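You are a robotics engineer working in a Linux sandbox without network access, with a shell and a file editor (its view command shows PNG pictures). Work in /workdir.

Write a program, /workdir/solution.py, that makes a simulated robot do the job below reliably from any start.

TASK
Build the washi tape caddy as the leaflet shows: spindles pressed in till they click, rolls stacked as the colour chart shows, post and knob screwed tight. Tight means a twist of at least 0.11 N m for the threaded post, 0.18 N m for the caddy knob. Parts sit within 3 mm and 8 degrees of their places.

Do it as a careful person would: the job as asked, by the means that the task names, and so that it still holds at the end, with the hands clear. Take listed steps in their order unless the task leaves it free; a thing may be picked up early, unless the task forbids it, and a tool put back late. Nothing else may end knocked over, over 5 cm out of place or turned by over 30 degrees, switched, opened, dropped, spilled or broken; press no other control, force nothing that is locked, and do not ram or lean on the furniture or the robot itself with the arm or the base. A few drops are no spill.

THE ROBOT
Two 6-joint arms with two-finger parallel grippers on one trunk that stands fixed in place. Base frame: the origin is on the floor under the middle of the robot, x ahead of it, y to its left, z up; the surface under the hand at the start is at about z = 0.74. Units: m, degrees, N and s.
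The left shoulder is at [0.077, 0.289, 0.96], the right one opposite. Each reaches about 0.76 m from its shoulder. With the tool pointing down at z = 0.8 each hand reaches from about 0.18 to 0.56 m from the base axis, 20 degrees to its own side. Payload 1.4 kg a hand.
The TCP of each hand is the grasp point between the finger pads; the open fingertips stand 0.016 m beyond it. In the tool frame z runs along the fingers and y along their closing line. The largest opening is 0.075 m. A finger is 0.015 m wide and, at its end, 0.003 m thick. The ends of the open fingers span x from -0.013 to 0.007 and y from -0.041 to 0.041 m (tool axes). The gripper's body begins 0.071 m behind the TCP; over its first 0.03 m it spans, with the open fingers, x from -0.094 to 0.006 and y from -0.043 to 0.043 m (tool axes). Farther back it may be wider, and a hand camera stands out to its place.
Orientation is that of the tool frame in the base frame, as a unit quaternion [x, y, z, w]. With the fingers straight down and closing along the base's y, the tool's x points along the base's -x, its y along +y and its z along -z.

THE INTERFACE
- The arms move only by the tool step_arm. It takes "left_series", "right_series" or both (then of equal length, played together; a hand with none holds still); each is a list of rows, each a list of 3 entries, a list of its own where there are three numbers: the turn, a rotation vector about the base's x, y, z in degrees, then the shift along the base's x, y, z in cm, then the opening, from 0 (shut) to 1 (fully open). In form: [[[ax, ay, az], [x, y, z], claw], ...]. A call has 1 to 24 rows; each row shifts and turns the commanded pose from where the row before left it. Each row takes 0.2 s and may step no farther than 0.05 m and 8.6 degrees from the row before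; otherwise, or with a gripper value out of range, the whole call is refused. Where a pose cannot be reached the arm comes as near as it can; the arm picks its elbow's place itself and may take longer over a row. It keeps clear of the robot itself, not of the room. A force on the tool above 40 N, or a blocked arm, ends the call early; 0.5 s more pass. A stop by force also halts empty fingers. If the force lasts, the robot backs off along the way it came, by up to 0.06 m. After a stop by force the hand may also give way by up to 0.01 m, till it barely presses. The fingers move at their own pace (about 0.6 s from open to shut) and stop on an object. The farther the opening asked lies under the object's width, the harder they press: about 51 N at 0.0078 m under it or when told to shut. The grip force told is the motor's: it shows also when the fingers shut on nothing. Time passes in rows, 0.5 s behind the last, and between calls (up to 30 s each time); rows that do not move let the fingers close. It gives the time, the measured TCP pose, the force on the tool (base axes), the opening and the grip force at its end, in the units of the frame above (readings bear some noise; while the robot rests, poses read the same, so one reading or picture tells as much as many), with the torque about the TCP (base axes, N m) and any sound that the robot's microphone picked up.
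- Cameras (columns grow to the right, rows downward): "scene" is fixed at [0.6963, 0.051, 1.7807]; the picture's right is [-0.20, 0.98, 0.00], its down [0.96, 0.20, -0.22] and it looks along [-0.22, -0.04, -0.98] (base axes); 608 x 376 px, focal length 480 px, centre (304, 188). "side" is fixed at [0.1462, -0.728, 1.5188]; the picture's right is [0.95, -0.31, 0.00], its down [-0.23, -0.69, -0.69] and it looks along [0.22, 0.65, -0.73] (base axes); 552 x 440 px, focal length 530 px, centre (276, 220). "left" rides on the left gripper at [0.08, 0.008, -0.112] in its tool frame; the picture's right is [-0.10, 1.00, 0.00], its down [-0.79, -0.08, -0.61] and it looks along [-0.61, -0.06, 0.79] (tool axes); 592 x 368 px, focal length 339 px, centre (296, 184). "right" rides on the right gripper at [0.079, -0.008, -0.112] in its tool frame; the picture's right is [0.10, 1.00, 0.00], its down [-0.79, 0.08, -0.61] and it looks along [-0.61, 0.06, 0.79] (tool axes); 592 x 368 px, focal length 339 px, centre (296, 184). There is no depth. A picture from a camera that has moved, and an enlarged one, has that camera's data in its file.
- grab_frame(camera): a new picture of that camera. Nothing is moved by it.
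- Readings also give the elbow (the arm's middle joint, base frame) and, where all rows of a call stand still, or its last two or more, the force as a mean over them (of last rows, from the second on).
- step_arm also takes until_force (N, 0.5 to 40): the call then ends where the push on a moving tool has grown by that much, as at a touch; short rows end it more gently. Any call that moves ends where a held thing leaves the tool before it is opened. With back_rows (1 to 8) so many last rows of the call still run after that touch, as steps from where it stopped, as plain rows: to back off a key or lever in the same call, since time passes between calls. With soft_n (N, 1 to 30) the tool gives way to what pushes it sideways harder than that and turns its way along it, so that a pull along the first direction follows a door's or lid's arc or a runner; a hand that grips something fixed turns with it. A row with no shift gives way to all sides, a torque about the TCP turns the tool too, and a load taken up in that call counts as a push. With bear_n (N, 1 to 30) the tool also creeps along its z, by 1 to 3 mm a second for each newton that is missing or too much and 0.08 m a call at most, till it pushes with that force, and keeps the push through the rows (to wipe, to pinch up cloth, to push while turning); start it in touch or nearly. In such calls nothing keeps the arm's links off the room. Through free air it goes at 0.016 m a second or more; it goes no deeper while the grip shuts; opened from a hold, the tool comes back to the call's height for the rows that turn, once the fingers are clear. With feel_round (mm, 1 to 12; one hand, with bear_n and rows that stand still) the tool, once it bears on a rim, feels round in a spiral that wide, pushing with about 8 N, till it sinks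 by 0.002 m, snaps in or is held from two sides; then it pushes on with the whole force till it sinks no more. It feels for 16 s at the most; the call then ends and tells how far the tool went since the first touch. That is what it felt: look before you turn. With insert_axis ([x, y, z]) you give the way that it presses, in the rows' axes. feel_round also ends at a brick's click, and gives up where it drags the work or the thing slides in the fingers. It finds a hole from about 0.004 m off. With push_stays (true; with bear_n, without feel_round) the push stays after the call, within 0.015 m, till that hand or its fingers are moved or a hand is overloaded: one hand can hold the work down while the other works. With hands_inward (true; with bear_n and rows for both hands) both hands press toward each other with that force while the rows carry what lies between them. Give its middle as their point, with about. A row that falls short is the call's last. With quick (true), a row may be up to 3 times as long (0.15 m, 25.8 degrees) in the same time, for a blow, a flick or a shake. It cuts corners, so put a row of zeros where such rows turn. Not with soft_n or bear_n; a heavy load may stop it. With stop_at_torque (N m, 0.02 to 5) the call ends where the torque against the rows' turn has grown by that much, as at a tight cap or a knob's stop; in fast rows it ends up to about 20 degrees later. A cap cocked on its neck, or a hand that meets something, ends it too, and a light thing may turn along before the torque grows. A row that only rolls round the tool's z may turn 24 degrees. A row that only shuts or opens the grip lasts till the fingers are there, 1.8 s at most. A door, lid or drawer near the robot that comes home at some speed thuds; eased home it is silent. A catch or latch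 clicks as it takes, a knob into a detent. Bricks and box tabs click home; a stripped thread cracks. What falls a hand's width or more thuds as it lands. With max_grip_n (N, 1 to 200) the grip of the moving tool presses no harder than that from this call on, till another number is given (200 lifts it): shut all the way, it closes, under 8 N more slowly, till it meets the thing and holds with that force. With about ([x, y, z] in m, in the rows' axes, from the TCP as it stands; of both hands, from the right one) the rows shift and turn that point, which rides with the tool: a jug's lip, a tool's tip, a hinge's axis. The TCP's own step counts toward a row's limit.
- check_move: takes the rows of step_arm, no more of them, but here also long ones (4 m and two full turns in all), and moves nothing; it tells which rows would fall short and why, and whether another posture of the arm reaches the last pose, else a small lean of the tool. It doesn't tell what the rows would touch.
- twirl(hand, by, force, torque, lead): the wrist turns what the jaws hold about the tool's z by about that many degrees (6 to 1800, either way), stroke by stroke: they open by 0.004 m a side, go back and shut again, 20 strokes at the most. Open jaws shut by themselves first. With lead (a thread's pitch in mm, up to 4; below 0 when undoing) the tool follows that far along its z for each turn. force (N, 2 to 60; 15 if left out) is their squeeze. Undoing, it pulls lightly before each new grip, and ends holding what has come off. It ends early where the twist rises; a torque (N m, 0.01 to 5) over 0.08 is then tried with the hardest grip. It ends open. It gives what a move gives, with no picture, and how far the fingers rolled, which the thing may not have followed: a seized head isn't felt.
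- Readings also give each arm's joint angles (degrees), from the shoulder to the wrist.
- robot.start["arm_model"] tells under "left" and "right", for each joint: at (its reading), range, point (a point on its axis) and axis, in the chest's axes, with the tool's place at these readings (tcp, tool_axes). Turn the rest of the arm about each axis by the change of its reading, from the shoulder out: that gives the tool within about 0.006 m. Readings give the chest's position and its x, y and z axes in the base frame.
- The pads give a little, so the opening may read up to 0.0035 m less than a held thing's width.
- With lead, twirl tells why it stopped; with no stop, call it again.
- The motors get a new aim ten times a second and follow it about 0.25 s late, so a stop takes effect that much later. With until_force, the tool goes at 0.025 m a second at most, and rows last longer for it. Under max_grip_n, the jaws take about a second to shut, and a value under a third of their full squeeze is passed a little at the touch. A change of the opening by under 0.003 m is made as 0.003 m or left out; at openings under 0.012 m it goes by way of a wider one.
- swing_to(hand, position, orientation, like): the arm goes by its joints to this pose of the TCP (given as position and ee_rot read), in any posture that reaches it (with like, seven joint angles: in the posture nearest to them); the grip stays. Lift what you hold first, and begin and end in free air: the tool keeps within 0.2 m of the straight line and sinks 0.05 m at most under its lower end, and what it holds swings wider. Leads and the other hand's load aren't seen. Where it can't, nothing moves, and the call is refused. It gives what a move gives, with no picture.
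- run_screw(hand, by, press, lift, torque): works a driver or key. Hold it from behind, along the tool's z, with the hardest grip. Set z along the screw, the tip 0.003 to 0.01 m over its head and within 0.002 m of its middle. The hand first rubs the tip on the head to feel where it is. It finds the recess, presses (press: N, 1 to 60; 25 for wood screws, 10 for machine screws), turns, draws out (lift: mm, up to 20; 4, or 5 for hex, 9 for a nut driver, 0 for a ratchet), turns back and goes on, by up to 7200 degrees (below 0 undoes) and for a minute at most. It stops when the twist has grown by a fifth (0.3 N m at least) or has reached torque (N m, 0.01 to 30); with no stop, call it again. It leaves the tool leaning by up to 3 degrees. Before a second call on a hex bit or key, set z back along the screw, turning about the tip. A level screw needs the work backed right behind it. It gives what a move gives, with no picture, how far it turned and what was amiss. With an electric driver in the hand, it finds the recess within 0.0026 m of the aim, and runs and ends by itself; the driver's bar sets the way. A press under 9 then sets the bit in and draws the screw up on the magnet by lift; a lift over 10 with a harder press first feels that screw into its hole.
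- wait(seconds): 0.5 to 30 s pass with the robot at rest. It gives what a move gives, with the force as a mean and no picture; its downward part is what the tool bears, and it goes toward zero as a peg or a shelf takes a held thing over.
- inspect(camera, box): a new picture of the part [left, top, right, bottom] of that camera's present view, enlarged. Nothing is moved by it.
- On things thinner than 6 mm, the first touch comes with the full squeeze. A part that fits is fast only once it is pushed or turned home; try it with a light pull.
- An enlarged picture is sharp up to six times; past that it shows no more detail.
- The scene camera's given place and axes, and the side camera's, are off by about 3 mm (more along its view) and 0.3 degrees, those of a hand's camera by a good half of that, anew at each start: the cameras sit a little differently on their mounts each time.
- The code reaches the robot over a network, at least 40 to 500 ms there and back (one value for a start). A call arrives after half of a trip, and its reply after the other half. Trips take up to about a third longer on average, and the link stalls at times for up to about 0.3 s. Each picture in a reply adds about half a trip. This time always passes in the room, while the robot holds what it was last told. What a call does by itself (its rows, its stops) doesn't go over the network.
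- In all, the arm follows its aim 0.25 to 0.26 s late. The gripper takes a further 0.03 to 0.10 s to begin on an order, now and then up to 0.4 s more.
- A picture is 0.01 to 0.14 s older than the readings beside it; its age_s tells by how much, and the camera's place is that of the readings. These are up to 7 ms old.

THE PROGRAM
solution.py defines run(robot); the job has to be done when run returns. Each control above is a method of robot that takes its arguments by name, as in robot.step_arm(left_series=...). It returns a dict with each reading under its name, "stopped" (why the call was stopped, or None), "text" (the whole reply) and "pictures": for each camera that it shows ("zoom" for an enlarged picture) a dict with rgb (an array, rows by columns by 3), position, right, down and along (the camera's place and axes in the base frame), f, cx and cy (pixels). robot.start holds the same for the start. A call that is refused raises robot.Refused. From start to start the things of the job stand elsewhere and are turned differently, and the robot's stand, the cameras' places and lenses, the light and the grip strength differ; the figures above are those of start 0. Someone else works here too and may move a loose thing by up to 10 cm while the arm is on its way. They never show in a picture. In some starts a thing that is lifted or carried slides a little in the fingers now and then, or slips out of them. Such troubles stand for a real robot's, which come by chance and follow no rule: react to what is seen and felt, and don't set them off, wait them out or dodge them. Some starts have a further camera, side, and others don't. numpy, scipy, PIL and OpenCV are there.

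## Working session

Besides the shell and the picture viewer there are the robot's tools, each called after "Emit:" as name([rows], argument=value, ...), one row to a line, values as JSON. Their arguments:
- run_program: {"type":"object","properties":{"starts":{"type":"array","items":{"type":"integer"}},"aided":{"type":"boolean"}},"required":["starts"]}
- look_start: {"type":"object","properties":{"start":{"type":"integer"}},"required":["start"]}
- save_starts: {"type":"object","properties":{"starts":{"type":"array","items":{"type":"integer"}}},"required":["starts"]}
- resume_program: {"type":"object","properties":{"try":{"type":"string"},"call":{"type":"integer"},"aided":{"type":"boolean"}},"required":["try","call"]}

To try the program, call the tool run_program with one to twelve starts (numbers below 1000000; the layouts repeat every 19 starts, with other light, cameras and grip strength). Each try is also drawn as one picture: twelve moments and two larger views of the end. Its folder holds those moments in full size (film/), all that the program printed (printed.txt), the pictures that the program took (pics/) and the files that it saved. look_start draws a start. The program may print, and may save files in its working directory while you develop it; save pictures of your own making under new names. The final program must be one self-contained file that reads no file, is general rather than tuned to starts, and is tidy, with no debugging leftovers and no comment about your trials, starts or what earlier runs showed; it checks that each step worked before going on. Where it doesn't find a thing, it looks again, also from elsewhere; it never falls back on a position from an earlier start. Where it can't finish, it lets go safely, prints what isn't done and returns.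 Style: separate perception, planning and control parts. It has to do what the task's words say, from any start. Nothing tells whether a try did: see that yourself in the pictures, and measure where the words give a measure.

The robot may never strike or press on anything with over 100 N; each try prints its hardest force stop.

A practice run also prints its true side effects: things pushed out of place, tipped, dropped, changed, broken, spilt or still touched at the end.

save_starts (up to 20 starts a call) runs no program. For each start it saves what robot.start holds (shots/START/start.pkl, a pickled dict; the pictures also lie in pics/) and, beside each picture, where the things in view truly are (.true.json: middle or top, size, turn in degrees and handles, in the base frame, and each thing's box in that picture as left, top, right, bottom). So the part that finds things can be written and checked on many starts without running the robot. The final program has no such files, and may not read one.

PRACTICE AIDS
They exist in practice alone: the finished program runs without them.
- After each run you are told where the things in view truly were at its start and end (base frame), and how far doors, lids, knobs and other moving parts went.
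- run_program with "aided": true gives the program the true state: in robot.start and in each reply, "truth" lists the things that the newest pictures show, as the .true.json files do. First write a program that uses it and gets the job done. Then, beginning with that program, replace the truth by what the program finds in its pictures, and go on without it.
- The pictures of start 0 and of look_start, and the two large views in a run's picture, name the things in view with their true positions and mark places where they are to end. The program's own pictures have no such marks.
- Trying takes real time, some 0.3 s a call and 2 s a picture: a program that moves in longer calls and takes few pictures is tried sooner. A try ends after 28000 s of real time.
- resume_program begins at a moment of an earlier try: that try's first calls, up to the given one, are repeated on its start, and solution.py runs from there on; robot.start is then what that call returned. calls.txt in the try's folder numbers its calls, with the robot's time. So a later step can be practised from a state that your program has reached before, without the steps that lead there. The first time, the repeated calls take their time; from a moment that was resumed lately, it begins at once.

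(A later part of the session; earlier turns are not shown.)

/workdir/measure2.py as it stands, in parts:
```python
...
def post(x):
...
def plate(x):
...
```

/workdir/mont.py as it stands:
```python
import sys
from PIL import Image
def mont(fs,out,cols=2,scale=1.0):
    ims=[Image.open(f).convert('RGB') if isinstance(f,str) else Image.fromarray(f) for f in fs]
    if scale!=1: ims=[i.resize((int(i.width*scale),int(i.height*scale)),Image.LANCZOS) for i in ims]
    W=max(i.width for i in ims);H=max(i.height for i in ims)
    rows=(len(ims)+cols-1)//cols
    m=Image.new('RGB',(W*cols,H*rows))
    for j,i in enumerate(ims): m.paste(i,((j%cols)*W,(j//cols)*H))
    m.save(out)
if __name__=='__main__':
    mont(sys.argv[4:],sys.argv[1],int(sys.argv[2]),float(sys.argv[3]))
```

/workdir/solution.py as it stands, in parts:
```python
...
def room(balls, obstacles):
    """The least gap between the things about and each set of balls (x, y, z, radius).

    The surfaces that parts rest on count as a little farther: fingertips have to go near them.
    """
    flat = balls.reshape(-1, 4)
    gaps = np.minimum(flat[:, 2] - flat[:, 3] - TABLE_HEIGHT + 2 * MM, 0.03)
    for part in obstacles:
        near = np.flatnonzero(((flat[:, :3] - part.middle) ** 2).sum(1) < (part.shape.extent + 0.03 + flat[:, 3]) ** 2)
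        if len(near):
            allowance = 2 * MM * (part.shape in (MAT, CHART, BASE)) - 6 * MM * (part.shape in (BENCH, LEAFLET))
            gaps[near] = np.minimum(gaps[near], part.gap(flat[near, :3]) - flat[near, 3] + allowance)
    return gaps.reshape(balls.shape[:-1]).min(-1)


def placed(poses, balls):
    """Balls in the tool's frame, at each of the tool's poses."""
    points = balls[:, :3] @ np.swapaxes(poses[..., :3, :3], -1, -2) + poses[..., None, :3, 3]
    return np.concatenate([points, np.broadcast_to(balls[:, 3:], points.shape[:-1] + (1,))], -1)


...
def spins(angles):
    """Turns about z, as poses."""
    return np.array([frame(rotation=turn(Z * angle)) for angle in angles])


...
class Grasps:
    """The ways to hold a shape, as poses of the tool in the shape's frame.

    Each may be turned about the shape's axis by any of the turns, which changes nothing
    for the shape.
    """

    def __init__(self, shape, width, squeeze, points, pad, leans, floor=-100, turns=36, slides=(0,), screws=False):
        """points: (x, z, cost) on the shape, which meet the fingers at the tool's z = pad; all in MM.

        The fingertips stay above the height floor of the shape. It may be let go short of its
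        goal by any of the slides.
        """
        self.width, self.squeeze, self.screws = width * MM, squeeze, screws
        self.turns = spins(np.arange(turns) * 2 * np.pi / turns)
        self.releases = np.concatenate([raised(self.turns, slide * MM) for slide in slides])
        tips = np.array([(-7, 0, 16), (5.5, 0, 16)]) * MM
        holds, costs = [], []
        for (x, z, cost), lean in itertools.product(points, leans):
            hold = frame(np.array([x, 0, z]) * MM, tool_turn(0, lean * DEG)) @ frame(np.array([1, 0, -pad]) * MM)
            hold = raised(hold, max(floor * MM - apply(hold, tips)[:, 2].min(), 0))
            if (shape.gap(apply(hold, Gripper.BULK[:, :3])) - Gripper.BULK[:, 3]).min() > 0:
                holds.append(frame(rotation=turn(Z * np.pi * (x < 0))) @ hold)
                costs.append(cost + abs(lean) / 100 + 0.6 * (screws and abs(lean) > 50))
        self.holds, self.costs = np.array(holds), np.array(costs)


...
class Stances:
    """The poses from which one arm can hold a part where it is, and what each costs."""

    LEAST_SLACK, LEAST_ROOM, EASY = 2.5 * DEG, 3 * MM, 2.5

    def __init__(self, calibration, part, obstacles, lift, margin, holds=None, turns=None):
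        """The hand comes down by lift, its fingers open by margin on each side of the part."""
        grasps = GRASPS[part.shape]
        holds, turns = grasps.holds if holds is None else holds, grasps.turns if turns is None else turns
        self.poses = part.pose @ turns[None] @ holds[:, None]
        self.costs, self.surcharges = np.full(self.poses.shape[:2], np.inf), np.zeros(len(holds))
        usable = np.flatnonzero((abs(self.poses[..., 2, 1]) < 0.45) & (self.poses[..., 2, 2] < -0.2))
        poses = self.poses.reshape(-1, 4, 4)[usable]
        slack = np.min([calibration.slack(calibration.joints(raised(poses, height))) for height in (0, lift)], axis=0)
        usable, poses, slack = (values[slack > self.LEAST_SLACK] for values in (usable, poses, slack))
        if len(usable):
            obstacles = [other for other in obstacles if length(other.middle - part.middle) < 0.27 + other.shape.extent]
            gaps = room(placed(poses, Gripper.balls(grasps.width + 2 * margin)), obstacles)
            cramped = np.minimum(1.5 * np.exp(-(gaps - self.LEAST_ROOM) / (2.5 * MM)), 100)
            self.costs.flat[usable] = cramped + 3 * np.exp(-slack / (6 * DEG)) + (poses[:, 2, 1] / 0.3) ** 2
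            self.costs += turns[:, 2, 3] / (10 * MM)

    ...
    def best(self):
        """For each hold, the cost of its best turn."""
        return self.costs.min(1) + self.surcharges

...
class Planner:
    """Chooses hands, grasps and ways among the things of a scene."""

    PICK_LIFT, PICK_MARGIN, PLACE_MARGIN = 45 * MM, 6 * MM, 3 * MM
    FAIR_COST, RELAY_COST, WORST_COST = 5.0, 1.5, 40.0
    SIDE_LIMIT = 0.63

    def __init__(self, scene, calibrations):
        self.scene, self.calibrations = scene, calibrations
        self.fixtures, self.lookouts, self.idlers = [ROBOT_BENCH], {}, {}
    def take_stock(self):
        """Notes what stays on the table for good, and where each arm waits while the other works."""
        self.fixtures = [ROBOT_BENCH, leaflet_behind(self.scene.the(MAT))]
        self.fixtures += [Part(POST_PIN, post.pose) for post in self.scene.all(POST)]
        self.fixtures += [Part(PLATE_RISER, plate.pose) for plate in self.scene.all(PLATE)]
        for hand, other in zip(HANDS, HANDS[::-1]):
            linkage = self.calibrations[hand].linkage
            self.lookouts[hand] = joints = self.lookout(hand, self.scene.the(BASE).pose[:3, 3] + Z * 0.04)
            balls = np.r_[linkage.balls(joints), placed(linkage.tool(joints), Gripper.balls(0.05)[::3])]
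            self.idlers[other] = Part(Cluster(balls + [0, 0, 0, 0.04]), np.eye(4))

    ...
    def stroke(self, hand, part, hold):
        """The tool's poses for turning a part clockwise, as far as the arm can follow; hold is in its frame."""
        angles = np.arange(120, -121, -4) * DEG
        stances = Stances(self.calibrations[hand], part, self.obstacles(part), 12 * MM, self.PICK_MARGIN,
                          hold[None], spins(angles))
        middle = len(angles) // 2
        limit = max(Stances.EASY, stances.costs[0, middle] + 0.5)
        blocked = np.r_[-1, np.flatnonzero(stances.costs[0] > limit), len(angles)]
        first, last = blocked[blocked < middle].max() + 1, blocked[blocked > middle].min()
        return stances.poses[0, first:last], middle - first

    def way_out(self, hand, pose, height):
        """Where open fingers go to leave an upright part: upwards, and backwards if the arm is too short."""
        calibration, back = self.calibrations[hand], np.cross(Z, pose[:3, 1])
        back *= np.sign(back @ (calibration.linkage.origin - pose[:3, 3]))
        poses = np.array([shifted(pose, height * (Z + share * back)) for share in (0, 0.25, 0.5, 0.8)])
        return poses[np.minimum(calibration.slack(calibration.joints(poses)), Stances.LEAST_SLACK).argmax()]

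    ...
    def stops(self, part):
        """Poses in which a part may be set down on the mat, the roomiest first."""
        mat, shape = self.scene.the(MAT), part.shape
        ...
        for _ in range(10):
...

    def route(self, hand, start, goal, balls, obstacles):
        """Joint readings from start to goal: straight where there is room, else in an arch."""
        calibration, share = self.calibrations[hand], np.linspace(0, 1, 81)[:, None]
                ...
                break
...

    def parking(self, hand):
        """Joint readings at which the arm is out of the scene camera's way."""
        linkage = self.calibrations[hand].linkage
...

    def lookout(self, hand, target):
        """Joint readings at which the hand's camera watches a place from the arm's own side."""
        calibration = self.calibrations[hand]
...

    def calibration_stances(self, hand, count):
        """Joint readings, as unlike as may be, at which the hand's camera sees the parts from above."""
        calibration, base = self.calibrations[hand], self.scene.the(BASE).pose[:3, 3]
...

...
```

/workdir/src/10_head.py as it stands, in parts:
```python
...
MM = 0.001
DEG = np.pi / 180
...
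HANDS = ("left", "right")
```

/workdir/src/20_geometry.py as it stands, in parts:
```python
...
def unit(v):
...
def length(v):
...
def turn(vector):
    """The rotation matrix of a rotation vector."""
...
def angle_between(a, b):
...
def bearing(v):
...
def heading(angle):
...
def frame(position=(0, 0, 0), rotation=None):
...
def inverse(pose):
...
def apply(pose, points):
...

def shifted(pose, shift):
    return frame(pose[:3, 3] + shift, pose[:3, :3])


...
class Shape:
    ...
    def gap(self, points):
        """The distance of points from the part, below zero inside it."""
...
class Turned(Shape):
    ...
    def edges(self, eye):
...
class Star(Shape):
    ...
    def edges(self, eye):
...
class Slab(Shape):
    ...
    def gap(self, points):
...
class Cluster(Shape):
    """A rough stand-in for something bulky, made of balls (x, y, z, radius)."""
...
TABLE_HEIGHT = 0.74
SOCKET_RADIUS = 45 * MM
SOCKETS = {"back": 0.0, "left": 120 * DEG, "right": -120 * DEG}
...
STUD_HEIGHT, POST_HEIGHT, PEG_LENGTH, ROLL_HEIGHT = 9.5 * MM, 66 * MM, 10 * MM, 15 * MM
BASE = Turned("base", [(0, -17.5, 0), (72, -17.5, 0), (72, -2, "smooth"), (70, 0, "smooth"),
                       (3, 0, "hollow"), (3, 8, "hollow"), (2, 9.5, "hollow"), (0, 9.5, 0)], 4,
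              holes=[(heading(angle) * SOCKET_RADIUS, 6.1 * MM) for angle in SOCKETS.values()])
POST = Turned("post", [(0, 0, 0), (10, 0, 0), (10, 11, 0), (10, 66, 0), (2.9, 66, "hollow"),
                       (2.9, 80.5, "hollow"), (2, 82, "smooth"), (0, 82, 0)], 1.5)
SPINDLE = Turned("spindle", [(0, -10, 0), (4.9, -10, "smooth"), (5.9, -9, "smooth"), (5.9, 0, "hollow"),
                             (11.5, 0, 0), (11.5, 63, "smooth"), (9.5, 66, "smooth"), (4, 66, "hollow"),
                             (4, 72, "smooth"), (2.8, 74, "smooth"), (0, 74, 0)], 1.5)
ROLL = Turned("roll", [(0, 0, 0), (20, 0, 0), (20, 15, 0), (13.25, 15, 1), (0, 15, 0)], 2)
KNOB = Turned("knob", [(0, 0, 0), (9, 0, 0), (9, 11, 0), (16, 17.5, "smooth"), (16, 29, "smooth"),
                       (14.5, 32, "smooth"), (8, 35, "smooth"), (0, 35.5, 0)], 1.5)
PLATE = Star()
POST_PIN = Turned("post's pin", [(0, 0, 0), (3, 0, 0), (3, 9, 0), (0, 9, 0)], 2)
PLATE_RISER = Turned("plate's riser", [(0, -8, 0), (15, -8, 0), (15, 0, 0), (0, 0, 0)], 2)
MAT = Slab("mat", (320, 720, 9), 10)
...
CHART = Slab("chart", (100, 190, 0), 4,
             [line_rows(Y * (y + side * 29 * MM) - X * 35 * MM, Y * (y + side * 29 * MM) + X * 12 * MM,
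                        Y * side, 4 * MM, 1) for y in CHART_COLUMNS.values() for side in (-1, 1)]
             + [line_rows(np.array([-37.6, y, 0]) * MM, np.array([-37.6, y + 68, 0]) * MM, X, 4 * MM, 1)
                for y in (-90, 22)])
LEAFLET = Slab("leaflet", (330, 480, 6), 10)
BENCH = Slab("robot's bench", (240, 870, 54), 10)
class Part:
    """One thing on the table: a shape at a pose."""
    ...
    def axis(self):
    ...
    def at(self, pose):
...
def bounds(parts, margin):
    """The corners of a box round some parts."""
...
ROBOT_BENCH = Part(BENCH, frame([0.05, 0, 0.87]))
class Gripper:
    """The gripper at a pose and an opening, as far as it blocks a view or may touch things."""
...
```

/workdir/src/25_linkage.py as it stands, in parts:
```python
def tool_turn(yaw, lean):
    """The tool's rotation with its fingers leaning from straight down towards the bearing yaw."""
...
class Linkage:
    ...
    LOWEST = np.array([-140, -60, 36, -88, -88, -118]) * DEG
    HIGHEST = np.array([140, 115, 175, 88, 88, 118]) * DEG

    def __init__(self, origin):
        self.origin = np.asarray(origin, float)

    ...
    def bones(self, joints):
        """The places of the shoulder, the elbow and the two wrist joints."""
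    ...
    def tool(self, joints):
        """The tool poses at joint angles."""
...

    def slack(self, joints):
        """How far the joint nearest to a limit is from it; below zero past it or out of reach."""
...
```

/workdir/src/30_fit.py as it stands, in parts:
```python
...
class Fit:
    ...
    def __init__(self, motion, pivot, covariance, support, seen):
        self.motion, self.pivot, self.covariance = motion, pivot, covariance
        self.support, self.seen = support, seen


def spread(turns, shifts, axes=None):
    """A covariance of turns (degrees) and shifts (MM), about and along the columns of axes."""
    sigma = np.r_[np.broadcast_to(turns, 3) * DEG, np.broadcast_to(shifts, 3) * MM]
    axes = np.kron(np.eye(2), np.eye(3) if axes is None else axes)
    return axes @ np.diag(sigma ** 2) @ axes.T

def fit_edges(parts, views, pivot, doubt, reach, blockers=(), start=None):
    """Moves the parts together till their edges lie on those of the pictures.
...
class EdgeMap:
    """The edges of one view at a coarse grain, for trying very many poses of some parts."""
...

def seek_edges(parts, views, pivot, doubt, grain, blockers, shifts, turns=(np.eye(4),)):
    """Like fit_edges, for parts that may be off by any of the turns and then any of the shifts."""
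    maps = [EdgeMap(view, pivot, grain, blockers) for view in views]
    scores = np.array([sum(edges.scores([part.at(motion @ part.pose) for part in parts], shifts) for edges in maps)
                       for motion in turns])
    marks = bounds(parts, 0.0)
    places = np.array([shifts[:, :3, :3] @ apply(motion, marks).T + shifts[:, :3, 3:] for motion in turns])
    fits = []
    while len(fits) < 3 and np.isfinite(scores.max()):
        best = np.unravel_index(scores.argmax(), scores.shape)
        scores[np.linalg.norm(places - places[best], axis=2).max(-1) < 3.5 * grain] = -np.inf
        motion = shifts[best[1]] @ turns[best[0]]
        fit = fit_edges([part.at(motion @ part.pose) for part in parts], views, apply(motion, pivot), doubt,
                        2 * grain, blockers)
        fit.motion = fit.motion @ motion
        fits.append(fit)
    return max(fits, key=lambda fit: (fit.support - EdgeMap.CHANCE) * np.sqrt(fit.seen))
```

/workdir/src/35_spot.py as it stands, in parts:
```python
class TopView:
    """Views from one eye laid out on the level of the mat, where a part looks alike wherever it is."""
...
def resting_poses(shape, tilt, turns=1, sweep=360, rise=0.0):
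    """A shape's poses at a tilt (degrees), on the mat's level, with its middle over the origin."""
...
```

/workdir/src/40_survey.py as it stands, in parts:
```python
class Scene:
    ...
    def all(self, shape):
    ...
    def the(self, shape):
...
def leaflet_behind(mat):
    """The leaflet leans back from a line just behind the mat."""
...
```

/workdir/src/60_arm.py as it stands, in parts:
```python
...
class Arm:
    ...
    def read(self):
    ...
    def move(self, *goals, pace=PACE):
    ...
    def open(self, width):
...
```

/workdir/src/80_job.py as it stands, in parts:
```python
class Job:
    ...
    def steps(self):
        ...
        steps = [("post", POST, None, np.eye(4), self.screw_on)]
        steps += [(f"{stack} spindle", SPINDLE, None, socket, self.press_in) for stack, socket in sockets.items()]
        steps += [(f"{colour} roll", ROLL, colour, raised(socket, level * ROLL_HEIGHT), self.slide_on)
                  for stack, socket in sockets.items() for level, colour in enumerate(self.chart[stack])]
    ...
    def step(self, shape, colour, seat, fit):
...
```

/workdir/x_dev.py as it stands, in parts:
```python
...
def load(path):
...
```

```bash
cd /workdir && cat t_spot.py; cat devlib.py | head -40; python3 - <<'E'
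import pickle
log=pickle.load(open('/workdir/runs/012_start5/record.pkl','rb'))
print(repr(log[111][2]['heard']), repr(log[110][2].get('heard')))
m=log[0][2]['arm_model']['left']; print(m['range'])
E
```

```text
from devlib import *
import devlib
def survey_views(i):
    st,tiles,log=pickle.load(open(f'/workdir/runs/008_start{i}/log.pkl','rb'))
    return st,[View(t) for t in tiles.values()],log
def load_map(i):
    sc=Scene(); sc.parts=[Part(SH[n],p,c) for n,p,c in pickle.load(open('tmp/maps.pkl','rb'))[i]]; return sc
if __name__=='__main__':
  out={}; devlib.DEBUG=True
  for i in range(10):
    st,V,log=survey_views(i); t=time.time(); sc=Scene(); print(i,end='')
    S=Search(sc,V); S.run(Search.USUAL); ch=read_chart(sc,V)
    T=[t for t in st['truth']+truth(i) if 'roll' in t['name']]; bad=[]
    for p in sc.all(ROLL):
        q=min(T,key=lambda t:length(t['centre']-p.middle))
        if not q['name'].startswith(p.colour) or abs(q['centre'][2]-p.middle[2])>.0021 or abs(angle_between(p.axis,Z)/DEG-q['tilt'])>6: bad.append((p.colour,q['name'],q['centre'][2],q['tilt'],p.middle,round(angle_between(p.axis,Z)/DEG)))
    print(f'\n   {time.time()-t:.0f}s',len(sc.parts),ch=={'back':['black','brown','grey','white'],'left':['red','orange','yellow','pink'],'right':['purple','blue','teal','green']} or ch,bad)
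    out[i]=[(p.shape.name,p.pose,p.colour) for p in sc.parts]
  pickle.dump(out,open('tmp/maps.pkl','wb'))
import glob,json,pickle,time,os
os.environ['OMP_NUM_THREADS']='1'; os.environ['OPENBLAS_NUM_THREADS']='1'
for _f in sorted(glob.glob('/workdir/src/[0-9]*.py')): exec(compile(open(_f).read(),_f,'exec'))
from PIL import Image
from mont import mont
np.set_printoptions(precision=4,suppress=True,linewidth=170)
def loadpic(path):
    p=json.load(open(path.replace('.png','.json'))); p['rgb']=np.array(Image.open(path).convert('RGB')); return p
def start(i): return pickle.load(open(f'/workdir/shots/{i}/start.pkl','rb'))
def truth(i):
    d={}
    for f in glob.glob(f'/workdir/shots/{i%19}/pics/*.true.json'):
        for t in json.load(open(f))['things']: d[(t['name'],tuple(t['centre']))]=t
    return list(d.values())
def draw(view,parts,blockers=(),im=None,col=(0,255,255)):
    im=view.rgb.copy() if im is None else im
    if not parts: return im
    rows=visible_edges(parts,view.eye,blockers); rows=rows[view.shows(rows[:,:3])]
    for u in view.project(rows[:,:3]): im[int(u[1]),int(u[0])]=col
    return im
def read_pose(r,h): return frame(r[h+'_position'],Rotation.from_quat(r[h+'_ee_rot']).as_matrix())
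def stitched(tiles):
    T=list(tiles.values()); c=np.array([[t['cx'],t['cy']] for t in T]); top=c.max(0); off=np.round(top-c).astype(int)
    H,W=T[0]['rgb'].shape[:2]; im=np.zeros((off[:,1].max()+H,off[:,0].max()+W,3),np.uint8)
    for t,(u,v) in zip(T,off): im[v:v+t['rgb'].shape[0],u:u+t['rgb'].shape[1]]=t['rgb']
    return View(dict(T[0],rgb=im,cx=top[0],cy=top[1]))
def collected(i):
    st,tiles,log=pickle.load(open(f'/workdir/runs/008_start{i}/log.pkl','rb')); return st,stitched(tiles),log
SH={s.name:s for s in (MAT,CHART,BASE,RACK,PLATE,ROLL,POST,SPINDLE,KNOB)}
def cut(V,parts,c=None,r=.055,n=220,blockers=()):
    c=parts[0].middle if c is None else c
    v=max(V,key=lambda v:np.minimum(v.project(c),v.size-v.project(c)).min()); s=n/2/(r*v.focal/v.local(c)[2]); u=v.project(c)
    M=np.array([[s,0,n/2-s*u[0]+(s-1)/2],[0,s,n/2-s*u[1]+(s-1)/2]]); im=cv2.warpAffine(v.rgb,M,(n,n),flags=cv2.INTER_CUBIC)
    w=View(dict(rgb=im,f=v.focal*s,cx=n/2-s*(u[0]-v.centre[0]),cy=n/2-s*(u[1]-v.centre[1])),v.pose)
    return draw(w,parts,blockers,col=(255,0,0))
'snap' None
[[-148.0, 173.0], [-88.0, 118.0], [0.0, 0.0], [2.0, 175.0], [-88.0, 88.0], [2.0, 178.0], [-118.0, 118.0]]
```

```bash
cd /workdir && cp -r src tmp/src012b && python3 - <<'E'
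import re
p='src/25_linkage.py'; s=open(p).read()
s=s.replace('''    HIGHEST = np.array([140, 115, 175, 88, 88, 118]) * DEG
''','''    HIGHEST = np.array([140, 115, 175, 88, 88, 118]) * DEG
    STIFFNESS = np.array([350, 340, 250, 17, 11, 10])  # N m per radian
    CAMERA, CAMERA_ROOM = np.array([0.08, 0, -0.112, 1]), 0.09
''')
s=s[:s.index('    def slack(self, joints):')]+'''    def wind_up(self, joints, push):
        """How far past these angles the soft joints have to aim for the pads to press down with push (N)."""
        nudges = 1e-4 * np.eye(7, 6, -1)
        heights = self.tool(joints[..., None, :] + nudges)[..., 2, :] @ [0, 0, 9 * MM, 1]
        return push * (heights[..., :1] - heights[..., 1:]) / 1e-4 / self.STIFFNESS

    def camera_gap(self, joints):
        """How much nearer to the upper arm the hand's camera may come."""
        shoulder, elbow = np.moveaxis(self.bones(joints), -2, 0)[:2]
        camera, upper = self.tool(joints)[..., :3, :] @ self.CAMERA - shoulder, unit(elbow - shoulder)
        along = np.clip((camera * upper).sum(-1, keepdims=True), 0, self.UPPER_ARM)
        return np.linalg.norm(camera - along * upper, axis=-1) - self.CAMERA_ROOM

    def slack(self, joints):
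        """The angle that is left to the nearest limit; below zero past it or out of reach."""
        limits = np.minimum(joints - self.LOWEST, self.HIGHEST - joints).min(-1)
        return np.nan_to_num(np.minimum(limits, self.camera_gap(joints) / 0.15), nan=-1.0)


'''
open(p,'w').write(s)

p='src/30_fit.py'; s=open(p).read()
old=s[s.index('def seek_edges('):]
new='''def seek_edges(parts, views, pivot, doubt, grain, blockers, shifts, turns=(np.eye(4),)):
    """Like fit_edges, for parts that may be off by any of the turns and then any of the shifts."""
    maps = [EdgeMap(view, pivot, grain, blockers) for view in views]
    scores = np.array([sum(edges.scores([part.at(motion @ part.pose) for part in parts], shifts) for edges in maps)
                       for motion in turns])
    marks = bounds(parts, 0.0)
    places = np.array([shifts[:, :3, :3] @ apply(motion, marks).T + shifts[:, :3, 3:] for motion in turns])
    fits = []
    while len(fits) < 3 and scores.max() > -np.inf and not (fits and scores.max() < 0.6 * first):
        best = np.unravel_index(scores.argmax(), scores.shape)
        first = first if fits else scores[best]
        scores[np.linalg.norm(places - places[best], axis=2).max(-1) < 3.5 * grain] = -np.inf
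        motion = shifts[best[1]] @ turns[best[0]]
        fit = fit_edges([part.at(motion @ part.pose) for part in parts], views, apply(motion, pivot), doubt,
                        2 * grain, blockers)
        fit.motion = fit.motion @ motion
        fits.append(fit)
    return max(fits, key=lambda fit: fit.merit)


'''
new=new.replace('''    fits = []
    while len(fits) < 3 and scores.max() > -np.inf and not (fits and scores.max() < 0.6 * first):
        best = np.unravel_index(scores.argmax(), scores.shape)
        first = first if fits else scores[best]
''','''    fits, least = [], scores.max() - 0.4 * abs(scores.max())
    while len(fits) < 3 and scores.max() >= least:
        best = np.unravel_index(scores.argmax(), scores.shape)
''')
s=s.replace(old,new)
s=s.replace('''        self.support, self.seen = support, seen

''','''        self.support, self.seen = support, seen

    @property
    def merit(self):
        """For choosing between fits: how far the support is from being chance."""
        return (self.support - EdgeMap.CHANCE) * np.sqrt(self.seen)

''',1)
open(p,'w').write(s)
E
cat > src/50_plan.py <<'E'
# ======================================================================================
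# PLANNING
# ======================================================================================

class Step:
    """One step of the leaflet: a part and its seat on the base.

    On its way down the part has to find a peg or a hole at each of the entries. They, and the
    height clear at which it is free of everything, are in MM above the seat.
    """

    HOVER = 20 * MM
    PLAY = {POST: 1.2 * MM, SPINDLE: 1.2 * MM, ROLL: 4.5 * MM, PLATE: 1.6 * MM, KNOB: 1.2 * MM}

    def __init__(self, name, shape, seat, entries, clear=None, colour=None):
        self.name, self.shape, self.seat, self.colour = name, shape, frame(seat), colour
        self.entries, self.clear = np.array(entries) * MM, (clear or entries[0]) * MM
        self.lift, self.play = self.clear + self.HOVER, self.PLAY[shape]
        self.part, self.fastened, self.shunned = None, False, []


def leaflet_steps(chart):
    sockets = {stack: heading(angle) * SOCKET_RADIUS for stack, angle in SOCKETS.items()}
    steps = [Step("post", POST, np.zeros(3), [9.5])]
    steps += [Step(f"{stack} spindle", SPINDLE, socket, [10]) for stack, socket in sockets.items()]
    steps += [Step(f"{colour} roll", ROLL, socket + Z * level * ROLL_HEIGHT, [66 - 15 * level], 74 - 15 * level, colour)
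              for stack, socket in sockets.items() for level, colour in enumerate(chart[stack])]
    return steps + [Step("plate", PLATE, Z * POST_HEIGHT, [16, 8]),
                    Step("knob", KNOB, Z * (POST_HEIGHT + PLATE.thickness), [8])]


def room(balls, obstacles):
    """The least gap between the things about and each set of balls (x, y, z, radius).

    The surfaces that parts rest on count as a little farther: fingertips have to go near them.
    """
    flat = balls.reshape(-1, 4)
    gaps = np.minimum(flat[:, 2] - flat[:, 3] - TABLE_HEIGHT + 2 * MM, 0.03)
    for part in obstacles:
        near = np.flatnonzero(((flat[:, :3] - part.middle) ** 2).sum(1) < (part.shape.extent + 0.03 + flat[:, 3]) ** 2)
        if len(near):
            allowance = 2 * MM * (part.shape in (MAT, CHART, BASE)) - 6 * MM * (part.shape in (BENCH, LEAFLET))
            gaps[near] = np.minimum(gaps[near], part.gap(flat[near, :3]) - flat[near, 3] + allowance)
    return gaps.reshape(balls.shape[:-1]).min(-1)


def placed(poses, balls):
    """Balls in the tool's frame, at each of the tool's poses."""
    points = balls[:, :3] @ np.swapaxes(poses[..., :3, :3], -1, -2) + poses[..., None, :3, 3]
    return np.concatenate([points, np.broadcast_to(balls[:, 3:], points.shape[:-1] + (1,))], -1)


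def raised(poses, height):
    return shifted(poses, Z * height)


def spins(angles):
    """Turns about z, as poses."""
    return np.array([frame(rotation=turn(Z * angle)) for angle in angles])


class Grasps:
    """The ways to hold a shape, as poses of the tool in the shape's frame.

    Each may be turned about the shape's axis by any of the turns, which changes nothing
    for the shape.
    """

    def __init__(self, shape, width, squeeze, points, pad, leans, floor=-100, turns=36, slides=(0,), push=0):
        """points: (x, z, cost) on the shape, which meet the fingers at the tool's z = pad; all in MM.

        The fingertips stay above the height floor of the shape. It may be let go short of its
        seat by any of the slides, and at its seat the hand must be able to press with push (N).
        """
        self.width, self.squeeze, self.push, self.screws = width * MM, squeeze, push, shape in (POST, KNOB)
        self.turns, self.slides = spins(np.arange(turns) * 2 * np.pi / turns), np.array(slides) * MM
        tips = np.array([(-7, 0, 16), (5.5, 0, 16)]) * MM
        holds, costs = [], []
        for (x, z, cost), lean in itertools.product(points, leans):
            hold = frame(np.array([x, 0, z]) * MM, tool_turn(0, lean * DEG)) @ frame(np.array([1, 0, -pad]) * MM)
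            hold = raised(hold, max(floor * MM - apply(hold, tips)[:, 2].min(), 0))
            if (shape.gap(apply(hold, Gripper.BULK[:, :3])) - Gripper.BULK[:, 3]).min() > 0:
                holds.append(frame(rotation=turn(Z * np.pi * (x < 0))) @ hold)
                costs.append(cost + abs(lean) / 100 + 0.6 * (push > 0 and abs(lean) > 50))
        self.holds, self.costs = np.array(holds), np.array(costs)


ALL_ROUND = [*range(-135, -44, 10), *range(0, 76, 5), *range(85, 136, 10)]
GRASPS = {
    ROLL: Grasps(ROLL, 40, 15, [(0, 9, 0), (0, 12.5, 0.6)], 9, range(-30, 56, 5), floor=2, slides=(0, 14, 28)),
    SPINDLE: Grasps(SPINDLE, 23, 45, [(0, 44, 0), (0, 54, 0.3), (0, 33, 0.1), (0, 22, 0.6)], 9, ALL_ROUND, push=22),
    POST: Grasps(POST, 20, 45, [(0, 48, 0), (0, 34, 0.4)], 10, ALL_ROUND, push=10),
    KNOB: Grasps(KNOB, 32, 45, [(0, 22, 0)], 7, ALL_ROUND, push=10),
    PLATE: Grasps(PLATE, 32, 30, [(32, 4, 0), (-32, 4, 0), (43, 4, 0.4), (-43, 4, 0.4)], 10, range(-30, 56, 5),
                  floor=-2.5, turns=3),
}


class Stances:
    """The poses from which one arm can hold a part where it is, and what each costs."""

    LEAST_SLACK, LEAST_ROOM, EASY = 2.5 * DEG, 3 * MM, 2.5

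    def __init__(self, calibration, part, obstacles, lift, margin, holds=None, turns=None, push=0):
        """The hand comes down by lift, its fingers open by margin on each side of the part."""
        grasps = GRASPS[part.shape]
        holds, turns = grasps.holds if holds is None else holds, grasps.turns if turns is None else turns
        self.poses = part.pose @ turns[None] @ holds[:, None]
        self.costs, self.surcharges = np.full(self.poses.shape[:2], np.inf), np.zeros(len(holds))
        usable = np.flatnonzero((abs(self.poses[..., 2, 1]) < 0.45) & (self.poses[..., 2, 2] < -0.2))
        poses = self.poses.reshape(-1, 4, 4)[usable]
        lifted = shifted(poses, Z * (lift - turns[usable % len(turns), 2:3, 3]))
        postures = [calibration.joints(poses), calibration.joints(lifted)]
        if push:
            postures.append(postures[0] + calibration.linkage.wind_up(postures[0], push))
        slack = np.min([calibration.slack(joints) for joints in postures], axis=0)
        usable, poses, slack = (values[slack > self.LEAST_SLACK] for values in (usable, poses, slack))
        if len(usable):
            obstacles = [other for other in obstacles if length(other.middle - part.middle) < 0.27 + other.shape.extent]
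            gaps = room(placed(poses, Gripper.balls(grasps.width + 2 * margin)), obstacles)
            cramped = np.minimum(1.5 * np.exp(-(gaps - self.LEAST_ROOM) / (2.5 * MM)), 100)
            self.costs.flat[usable] = cramped + 3 * np.exp(-slack / (6 * DEG)) + (poses[:, 2, 1] / 0.3) ** 2
            self.costs += turns[:, 2, 3] / (10 * MM)

    @property
    def best(self):
        """For each hold, the cost of its best turn."""
        return self.costs.min(1) + self.surcharges

    def pose(self, hold):
        return self.poses[hold, self.costs[hold].argmin()]


class Transfer:
    """How one hand takes a part on: the tool's pose at the part, and what it all costs.

    stop is a pose on the mat where the part has to be laid down first, or None.
    """

    def __init__(self, hand, pick, cost, stop=None):
        self.hand, self.pick, self.cost, self.stop = hand, pick, cost, stop


class Planner:
    """Chooses hands, grasps and ways among the things of a scene."""

    PICK_LIFT, PICK_MARGIN, PLACE_MARGIN = 45 * MM, 6 * MM, 3 * MM
    FAIR_COST, RELAY_COST, WORST_COST = 5.0, 1.5, 40.0
    SIDE_LIMIT = 0.63

    def __init__(self, scene, calibrations):
        self.scene, self.calibrations = scene, calibrations
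        self.fixtures, self.lookouts, self.idlers = [ROBOT_BENCH], {}, {}

    @property
    def base(self):
        return self.scene.the(BASE).pose

    def take_stock(self):
        """Notes what stays on the table for good, and where each arm waits while the other works."""
        self.fixtures = [ROBOT_BENCH, leaflet_behind(self.scene.the(MAT))]
        self.fixtures += [Part(POST_PIN, post.pose) for post in self.scene.all(POST)]
        self.fixtures += [Part(PLATE_RISER, plate.pose) for plate in self.scene.all(PLATE)]
        for hand, other in zip(HANDS, HANDS[::-1]):
            linkage = self.calibrations[hand].linkage
            self.lookouts[hand] = joints = self.lookout(hand, self.base[:3, 3] + Z * 0.04)
            balls = np.r_[linkage.balls(joints), placed(linkage.tool(joints), Gripper.balls(0.05)[::3])]
            self.idlers[other] = Part(Cluster(balls + [0, 0, 0, 0.04]), np.eye(4))

    def obstacles(self, *but):
        return [part for part in self.scene.parts if part not in but] + self.fixtures

    # ---- Grasps

    def picks(self, hand, part, pose, holds=None):
        """The stances for taking a part up from a pose, or for laying it down there."""
        return Stances(self.calibrations[hand], part.at(pose), self.obstacles(part) + [self.idlers[hand]],
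                       self.PICK_LIFT, self.PICK_MARGIN, holds)

    def places(self, hand, part, step, holds=None):
        """The stances for putting a part on its seat."""
        grasps = GRASPS[part.shape]
        releases = np.concatenate([raised(grasps.turns, slide) for slide in grasps.slides
                                   if slide == 0 or slide < step.entries[-1] - 7 * MM])
        stances = Stances(self.calibrations[hand], part.at(self.base @ step.seat), self.obstacles(part), step.lift,
                          self.PLACE_MARGIN, holds, releases, grasps.push)
        if grasps.screws:
            stances.surcharges = np.maximum(30 / ((stances.costs < Stances.EASY).sum(1) + 0.5) - 2, 0)
        return stances

    def hold_costs(self, hand, step):
        """What each hold costs in itself; more if it is like one that has failed at this step."""
        grasps = GRASPS[step.shape]
        leans = np.arccos(-grasps.holds[:, 2, 2])
        return grasps.costs + sum(2.5 * (abs(leans - np.arccos(-hold[2, 2])) < 12 * DEG) + 0.5
                                  for failed, hold in step.shunned if failed == hand)

    def choose(self, parts, step):
        """The part that is easiest to bring to the step's seat, and its next move."""
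        for relay in (False, True):
            part, transfer = min(((part, self.transfer(part, step, relay)) for part in parts), key=lambda pair: pair[1].cost)
            if transfer.cost < self.FAIR_COST:
                break
        return part, transfer

    def transfer(self, part, step, relay):
        """The next move of a part: to its seat, or with relay to a place from which it can get there."""
        costs = {hand: self.hold_costs(hand, step) for hand in HANDS}
        picks = {hand: self.picks(hand, part, part.pose) for hand in HANDS}
        places = {hand: self.places(hand, part, step) for hand in HANDS}

        def cheapest(first, second):
            totals = {hand: first[hand].best + second[hand].best + costs[hand] for hand in HANDS}
            hand = min(HANDS, key=lambda hand: totals[hand].min())
            return Transfer(hand, first[hand].pose(totals[hand].argmin()), totals[hand].min())

        direct = best = cheapest(picks, places)
        least = sum(min((ends[hand].best + costs[hand]).min() for hand in HANDS) for ends in (picks, places))
        for stop in self.stops(part) if relay else ():
            between = {hand: self.picks(hand, part, stop) for hand in HANDS}
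            there, onward = cheapest(picks, between), cheapest(between, places)
            cost = max(there.cost, onward.cost) + self.RELAY_COST
            if cost < best.cost and onward.cost < max(self.FAIR_COST, direct.cost / 2):
                best = Transfer(there.hand, there.pick, cost, stop)
            if best.cost < max(self.FAIR_COST, least):
                break
        return best

    def regrip(self, part, step):
        """How to take hold of a part that stands on its seat but isn't home."""
        places = {hand: self.places(hand, part, step) for hand in HANDS}
        totals = {hand: places[hand].best + self.hold_costs(hand, step) for hand in HANDS}
        hand = min(HANDS, key=lambda hand: totals[hand].min())
        pick = places[hand].pose(totals[hand].argmin())
        hold = GRASPS[part.shape].holds[totals[hand].argmin()]
        return Transfer(hand, shifted(pick, part.pose[:3, 3] - (pick @ inverse(hold))[:3, 3]), totals[hand].min())

    def stroke(self, hand, part, hold):
        """The tool's poses for turning a part clockwise, as far as the arm can follow; hold is in its frame."""
        angles = np.arange(120, -121, -4) * DEG
        stances = Stances(self.calibrations[hand], part, self.obstacles(part), 12 * MM, self.PICK_MARGIN,
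                          hold[None], spins(angles), GRASPS[part.shape].push)
        middle = len(angles) // 2
        limit = max(Stances.EASY, stances.costs[0, middle] + 0.5)
        blocked = np.r_[-1, np.flatnonzero(stances.costs[0] > limit), len(angles)]
        return stances.poses[0, blocked[blocked < middle].max() + 1:blocked[blocked > middle].min()]

    def stops(self, part):
        """Poses in which a part may be set down on the mat, the roomiest first."""
        mat, shape = self.scene.the(MAT), part.shape
        others = [other for other in self.obstacles(part) if other.shape not in (MAT, CHART)]
        spots = np.array([(x, y, mat.pose[2, 3] + 8 * MM)
                          for x in np.arange(0.27, 0.6, 0.015) for y in np.arange(-0.3, 0.301, 0.015)])
        gaps = np.min([other.gap(spots) for other in others], axis=0)
        rim = np.min(MAT.size[:2] / 2 - abs(apply(inverse(mat.pose), spots)[:, :2]), axis=1)
        merits = np.minimum(gaps - shape.extent, 0.03) - 0.1 * np.linalg.norm(spots[:, :2] - [0.4, 0], axis=1)
        merits[(gaps < 0.6 * shape.extent + 8 * MM) | (rim < 0.5 * shape.extent + 6 * MM)] = -np.inf
        lying = shape is SPINDLE or (shape is POST and part.axis[2] < 0.5)
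        for _ in range(10):
            spot = spots[merits.argmax()]
            if np.isfinite(merits.max()):
                ways = (90, 12) if lying else (0, 4, 120) if shape is PLATE else (0,)
                for pose in resting_poses(shape, *ways):
                    pose = shifted(pose, np.r_[spot[:2], mat.pose[2, 3] - TopView.LEVEL])
                    skin = apply(pose, shape.skin(6 * MM))
                    if min(other.gap(skin).min() for other in others) > 8 * MM:
                        yield pose
            merits[np.linalg.norm(spots - spot, axis=1) < 0.05] = -np.inf

    # ---- Ways

    def way_out(self, hand, pose, height):
        """Where open fingers go to leave an upright part: upwards, and backwards if the arm is too short."""
        calibration, back = self.calibrations[hand], np.cross(Z, pose[:3, 1])
        back *= np.sign(back @ (calibration.linkage.origin - pose[:3, 3]))
        poses = np.array([shifted(pose, height * (up * Z + share * back))
                          for up in (1, 0.6) for share in (0, 0.25, 0.5, 0.8)])
        return poses[np.minimum(calibration.slack(calibration.joints(poses)), Stances.LEAST_SLACK).argmax()]

    def route(self, hand, start, goal, balls, obstacles):
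        """Joint readings from start to goal: straight where there is room, else in an arch."""
        calibration, share = self.calibrations[hand], np.linspace(0, 1, 81)[:, None]
        linkage, routes = calibration.linkage, []
        low = np.minimum(linkage.LOWEST + 3 * DEG, np.minimum(start, goal))
        high = np.maximum(linkage.HIGHEST - 3 * DEG, np.maximum(start, goal))
        arches = [(rise, way) for rise in (6, 12, 19, 28, 40)
                  for way in ((0, -1, 0, 0.5, 0, 0), (0, -1.6, 1, 0.5, 0, 0), (0, 0, -1.6, 0.8, 0, 0))]
        for rise, way in [(0, np.zeros(6)), *arches]:
            eased = share * share * (3 - 2 * share)
            joints = start + eased * (goal - start) + np.sin(np.pi * share).clip(0) ** 0.8 * rise * DEG * np.array(way)
            joints = np.clip(joints, low, high)
            angles = joints[::2] + calibration.offsets
            poses = calibration.stand @ linkage.tool(angles)
            gaps = np.min([room(placed(poses, balls), obstacles), room(linkage.balls(angles), obstacles),
                           self.SIDE_LIMIT - abs(poses[:, 1, 3]), linkage.camera_gap(joints[::2]) + 22 * MM], axis=0)
            gone = np.r_[0, np.cumsum(np.linalg.norm(np.diff(poses[:, :3, 3], axis=0), axis=1))]
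            needed = np.minimum(np.minimum(gaps[0] + 0.25 * gone, gaps[-1] + 0.25 * (gone[-1] - gone)), 27 * MM) - 2 * MM
            routes.append(((gaps - needed).min(), joints))
            if routes[-1][0] >= 0:
                break
        return max(routes, key=lambda route: route[0])[1]

    # ---- Places to look from

    def parking(self, hand):
        """Joint readings at which the arm is out of the scene camera's way."""
        linkage = self.calibrations[hand].linkage
        yaw = 95 * DEG * np.sign(linkage.origin[1])
        return linkage.joints(frame(np.r_[(linkage.origin + 0.17 * heading(yaw))[:2], 1.0], tool_turn(yaw, 0)))

    def lookout(self, hand, target):
        """Joint readings at which the hand's camera watches a place from the arm's own side."""
        calibration = self.calibrations[hand]
        side, poses = np.sign(calibration.linkage.origin[1]), []
        for x, z in itertools.product(np.arange(0.2, 0.52, 0.03), (1.0, 1.04)):
            eye = np.array([x, side * np.clip(side * target[1] + 0.48, 0.44, 0.55), z])
            sight = target - eye
            lean = angle_between(sight, -Z) - 30 * DEG
            rotation = tool_turn(bearing(sight), lean)
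            poses.append(frame(eye - rotation @ calibration.camera[:3, 3], rotation))
        poses = np.array(poses)
        joints = calibration.joints(poses)
        merits = np.minimum(calibration.slack(joints), 12 * DEG) + 0.2 * poses[:, 0, 3]
        return joints[merits.argmax()]

    def overviews(self, hand):
        """Joint readings at which the hand's camera looks down on the table, where it is then, and where it looks."""
        calibration = self.calibrations[hand]
        side = np.sign(calibration.linkage.origin[1])
        grid = itertools.product(np.arange(0.25, self.base[0, 3] + 0.04, 0.05), np.arange(-0.14, 0.43, 0.08), (0.92, 0.96),
                                 np.arange(-150, 151, 30) * DEG, np.arange(-30, 51, 20) * DEG)
        poses = np.array([frame((x, side * y, z), tool_turn(yaw, lean)) for x, y, z, yaw, lean in grid])
        joints = calibration.linkage.joints(poses)
        eyes, sights = poses[:, :3] @ np.r_[calibration.camera[:3, 3], 1], poses[:, :3, :3] @ [-0.4, 0, 0.92]
        hits = eyes + sights * (self.base[2, 3] - eyes[:, 2:]) / np.minimum(sights[:, 2:], -0.01)
        usable = (calibration.linkage.slack(joints) > 10 * DEG) & (sights[:, 2] < -0.3) & (eyes[:, 0] < self.base[0, 3] + 0.1)
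        return joints[usable], eyes[usable], hits[usable]

    def calibration_stances(self, hand, count):
        """Joint readings, as unlike as may be, at which the hand's camera sees the parts from above."""
        joints, _, hits = self.overviews(hand)
        joints = joints[(abs(hits[:, 0] - self.base[0, 3] + 0.05) < 0.15) & (abs(hits[:, 1] - self.base[1, 3]) < 0.3)]
        scaled = joints / [1, 0.7, 0.7, 0.7, 0.8, 1.4]
        chosen = [np.linalg.norm(scaled - scaled.mean(0), axis=1).argmin()]
        while len(chosen) < count:
            chosen.append(np.linalg.norm(scaled[:, None] - scaled[chosen], axis=2).min(1).argmax())
        return joints[chosen]

    def search_stance(self, hand, target):
        """Joint readings at which the hand's camera looks at a place on the table as steeply as may be."""
        joints, eyes, hits = self.overviews(hand)
        misses = np.linalg.norm((hits - target)[:, :2], axis=1) + 0.3 * np.linalg.norm((eyes - target)[:, :2], axis=1)
        return joints[(misses + 0.02 * abs(joints[:, 5])).argmin()]


E
python3 - <<'E'
p='/workdir/src/20_geometry.py'; s=open(p).read()
s=s.replace('''def shifted(pose, shift):
    return frame(pose[:3, 3] + shift, pose[:3, :3])
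''','''def shifted(poses, shift):
    poses = poses.copy()
    poses[..., :3, 3] += shift
    return poses
''')
open(p,'w').write(s)
E
```

```text
(no output)
```

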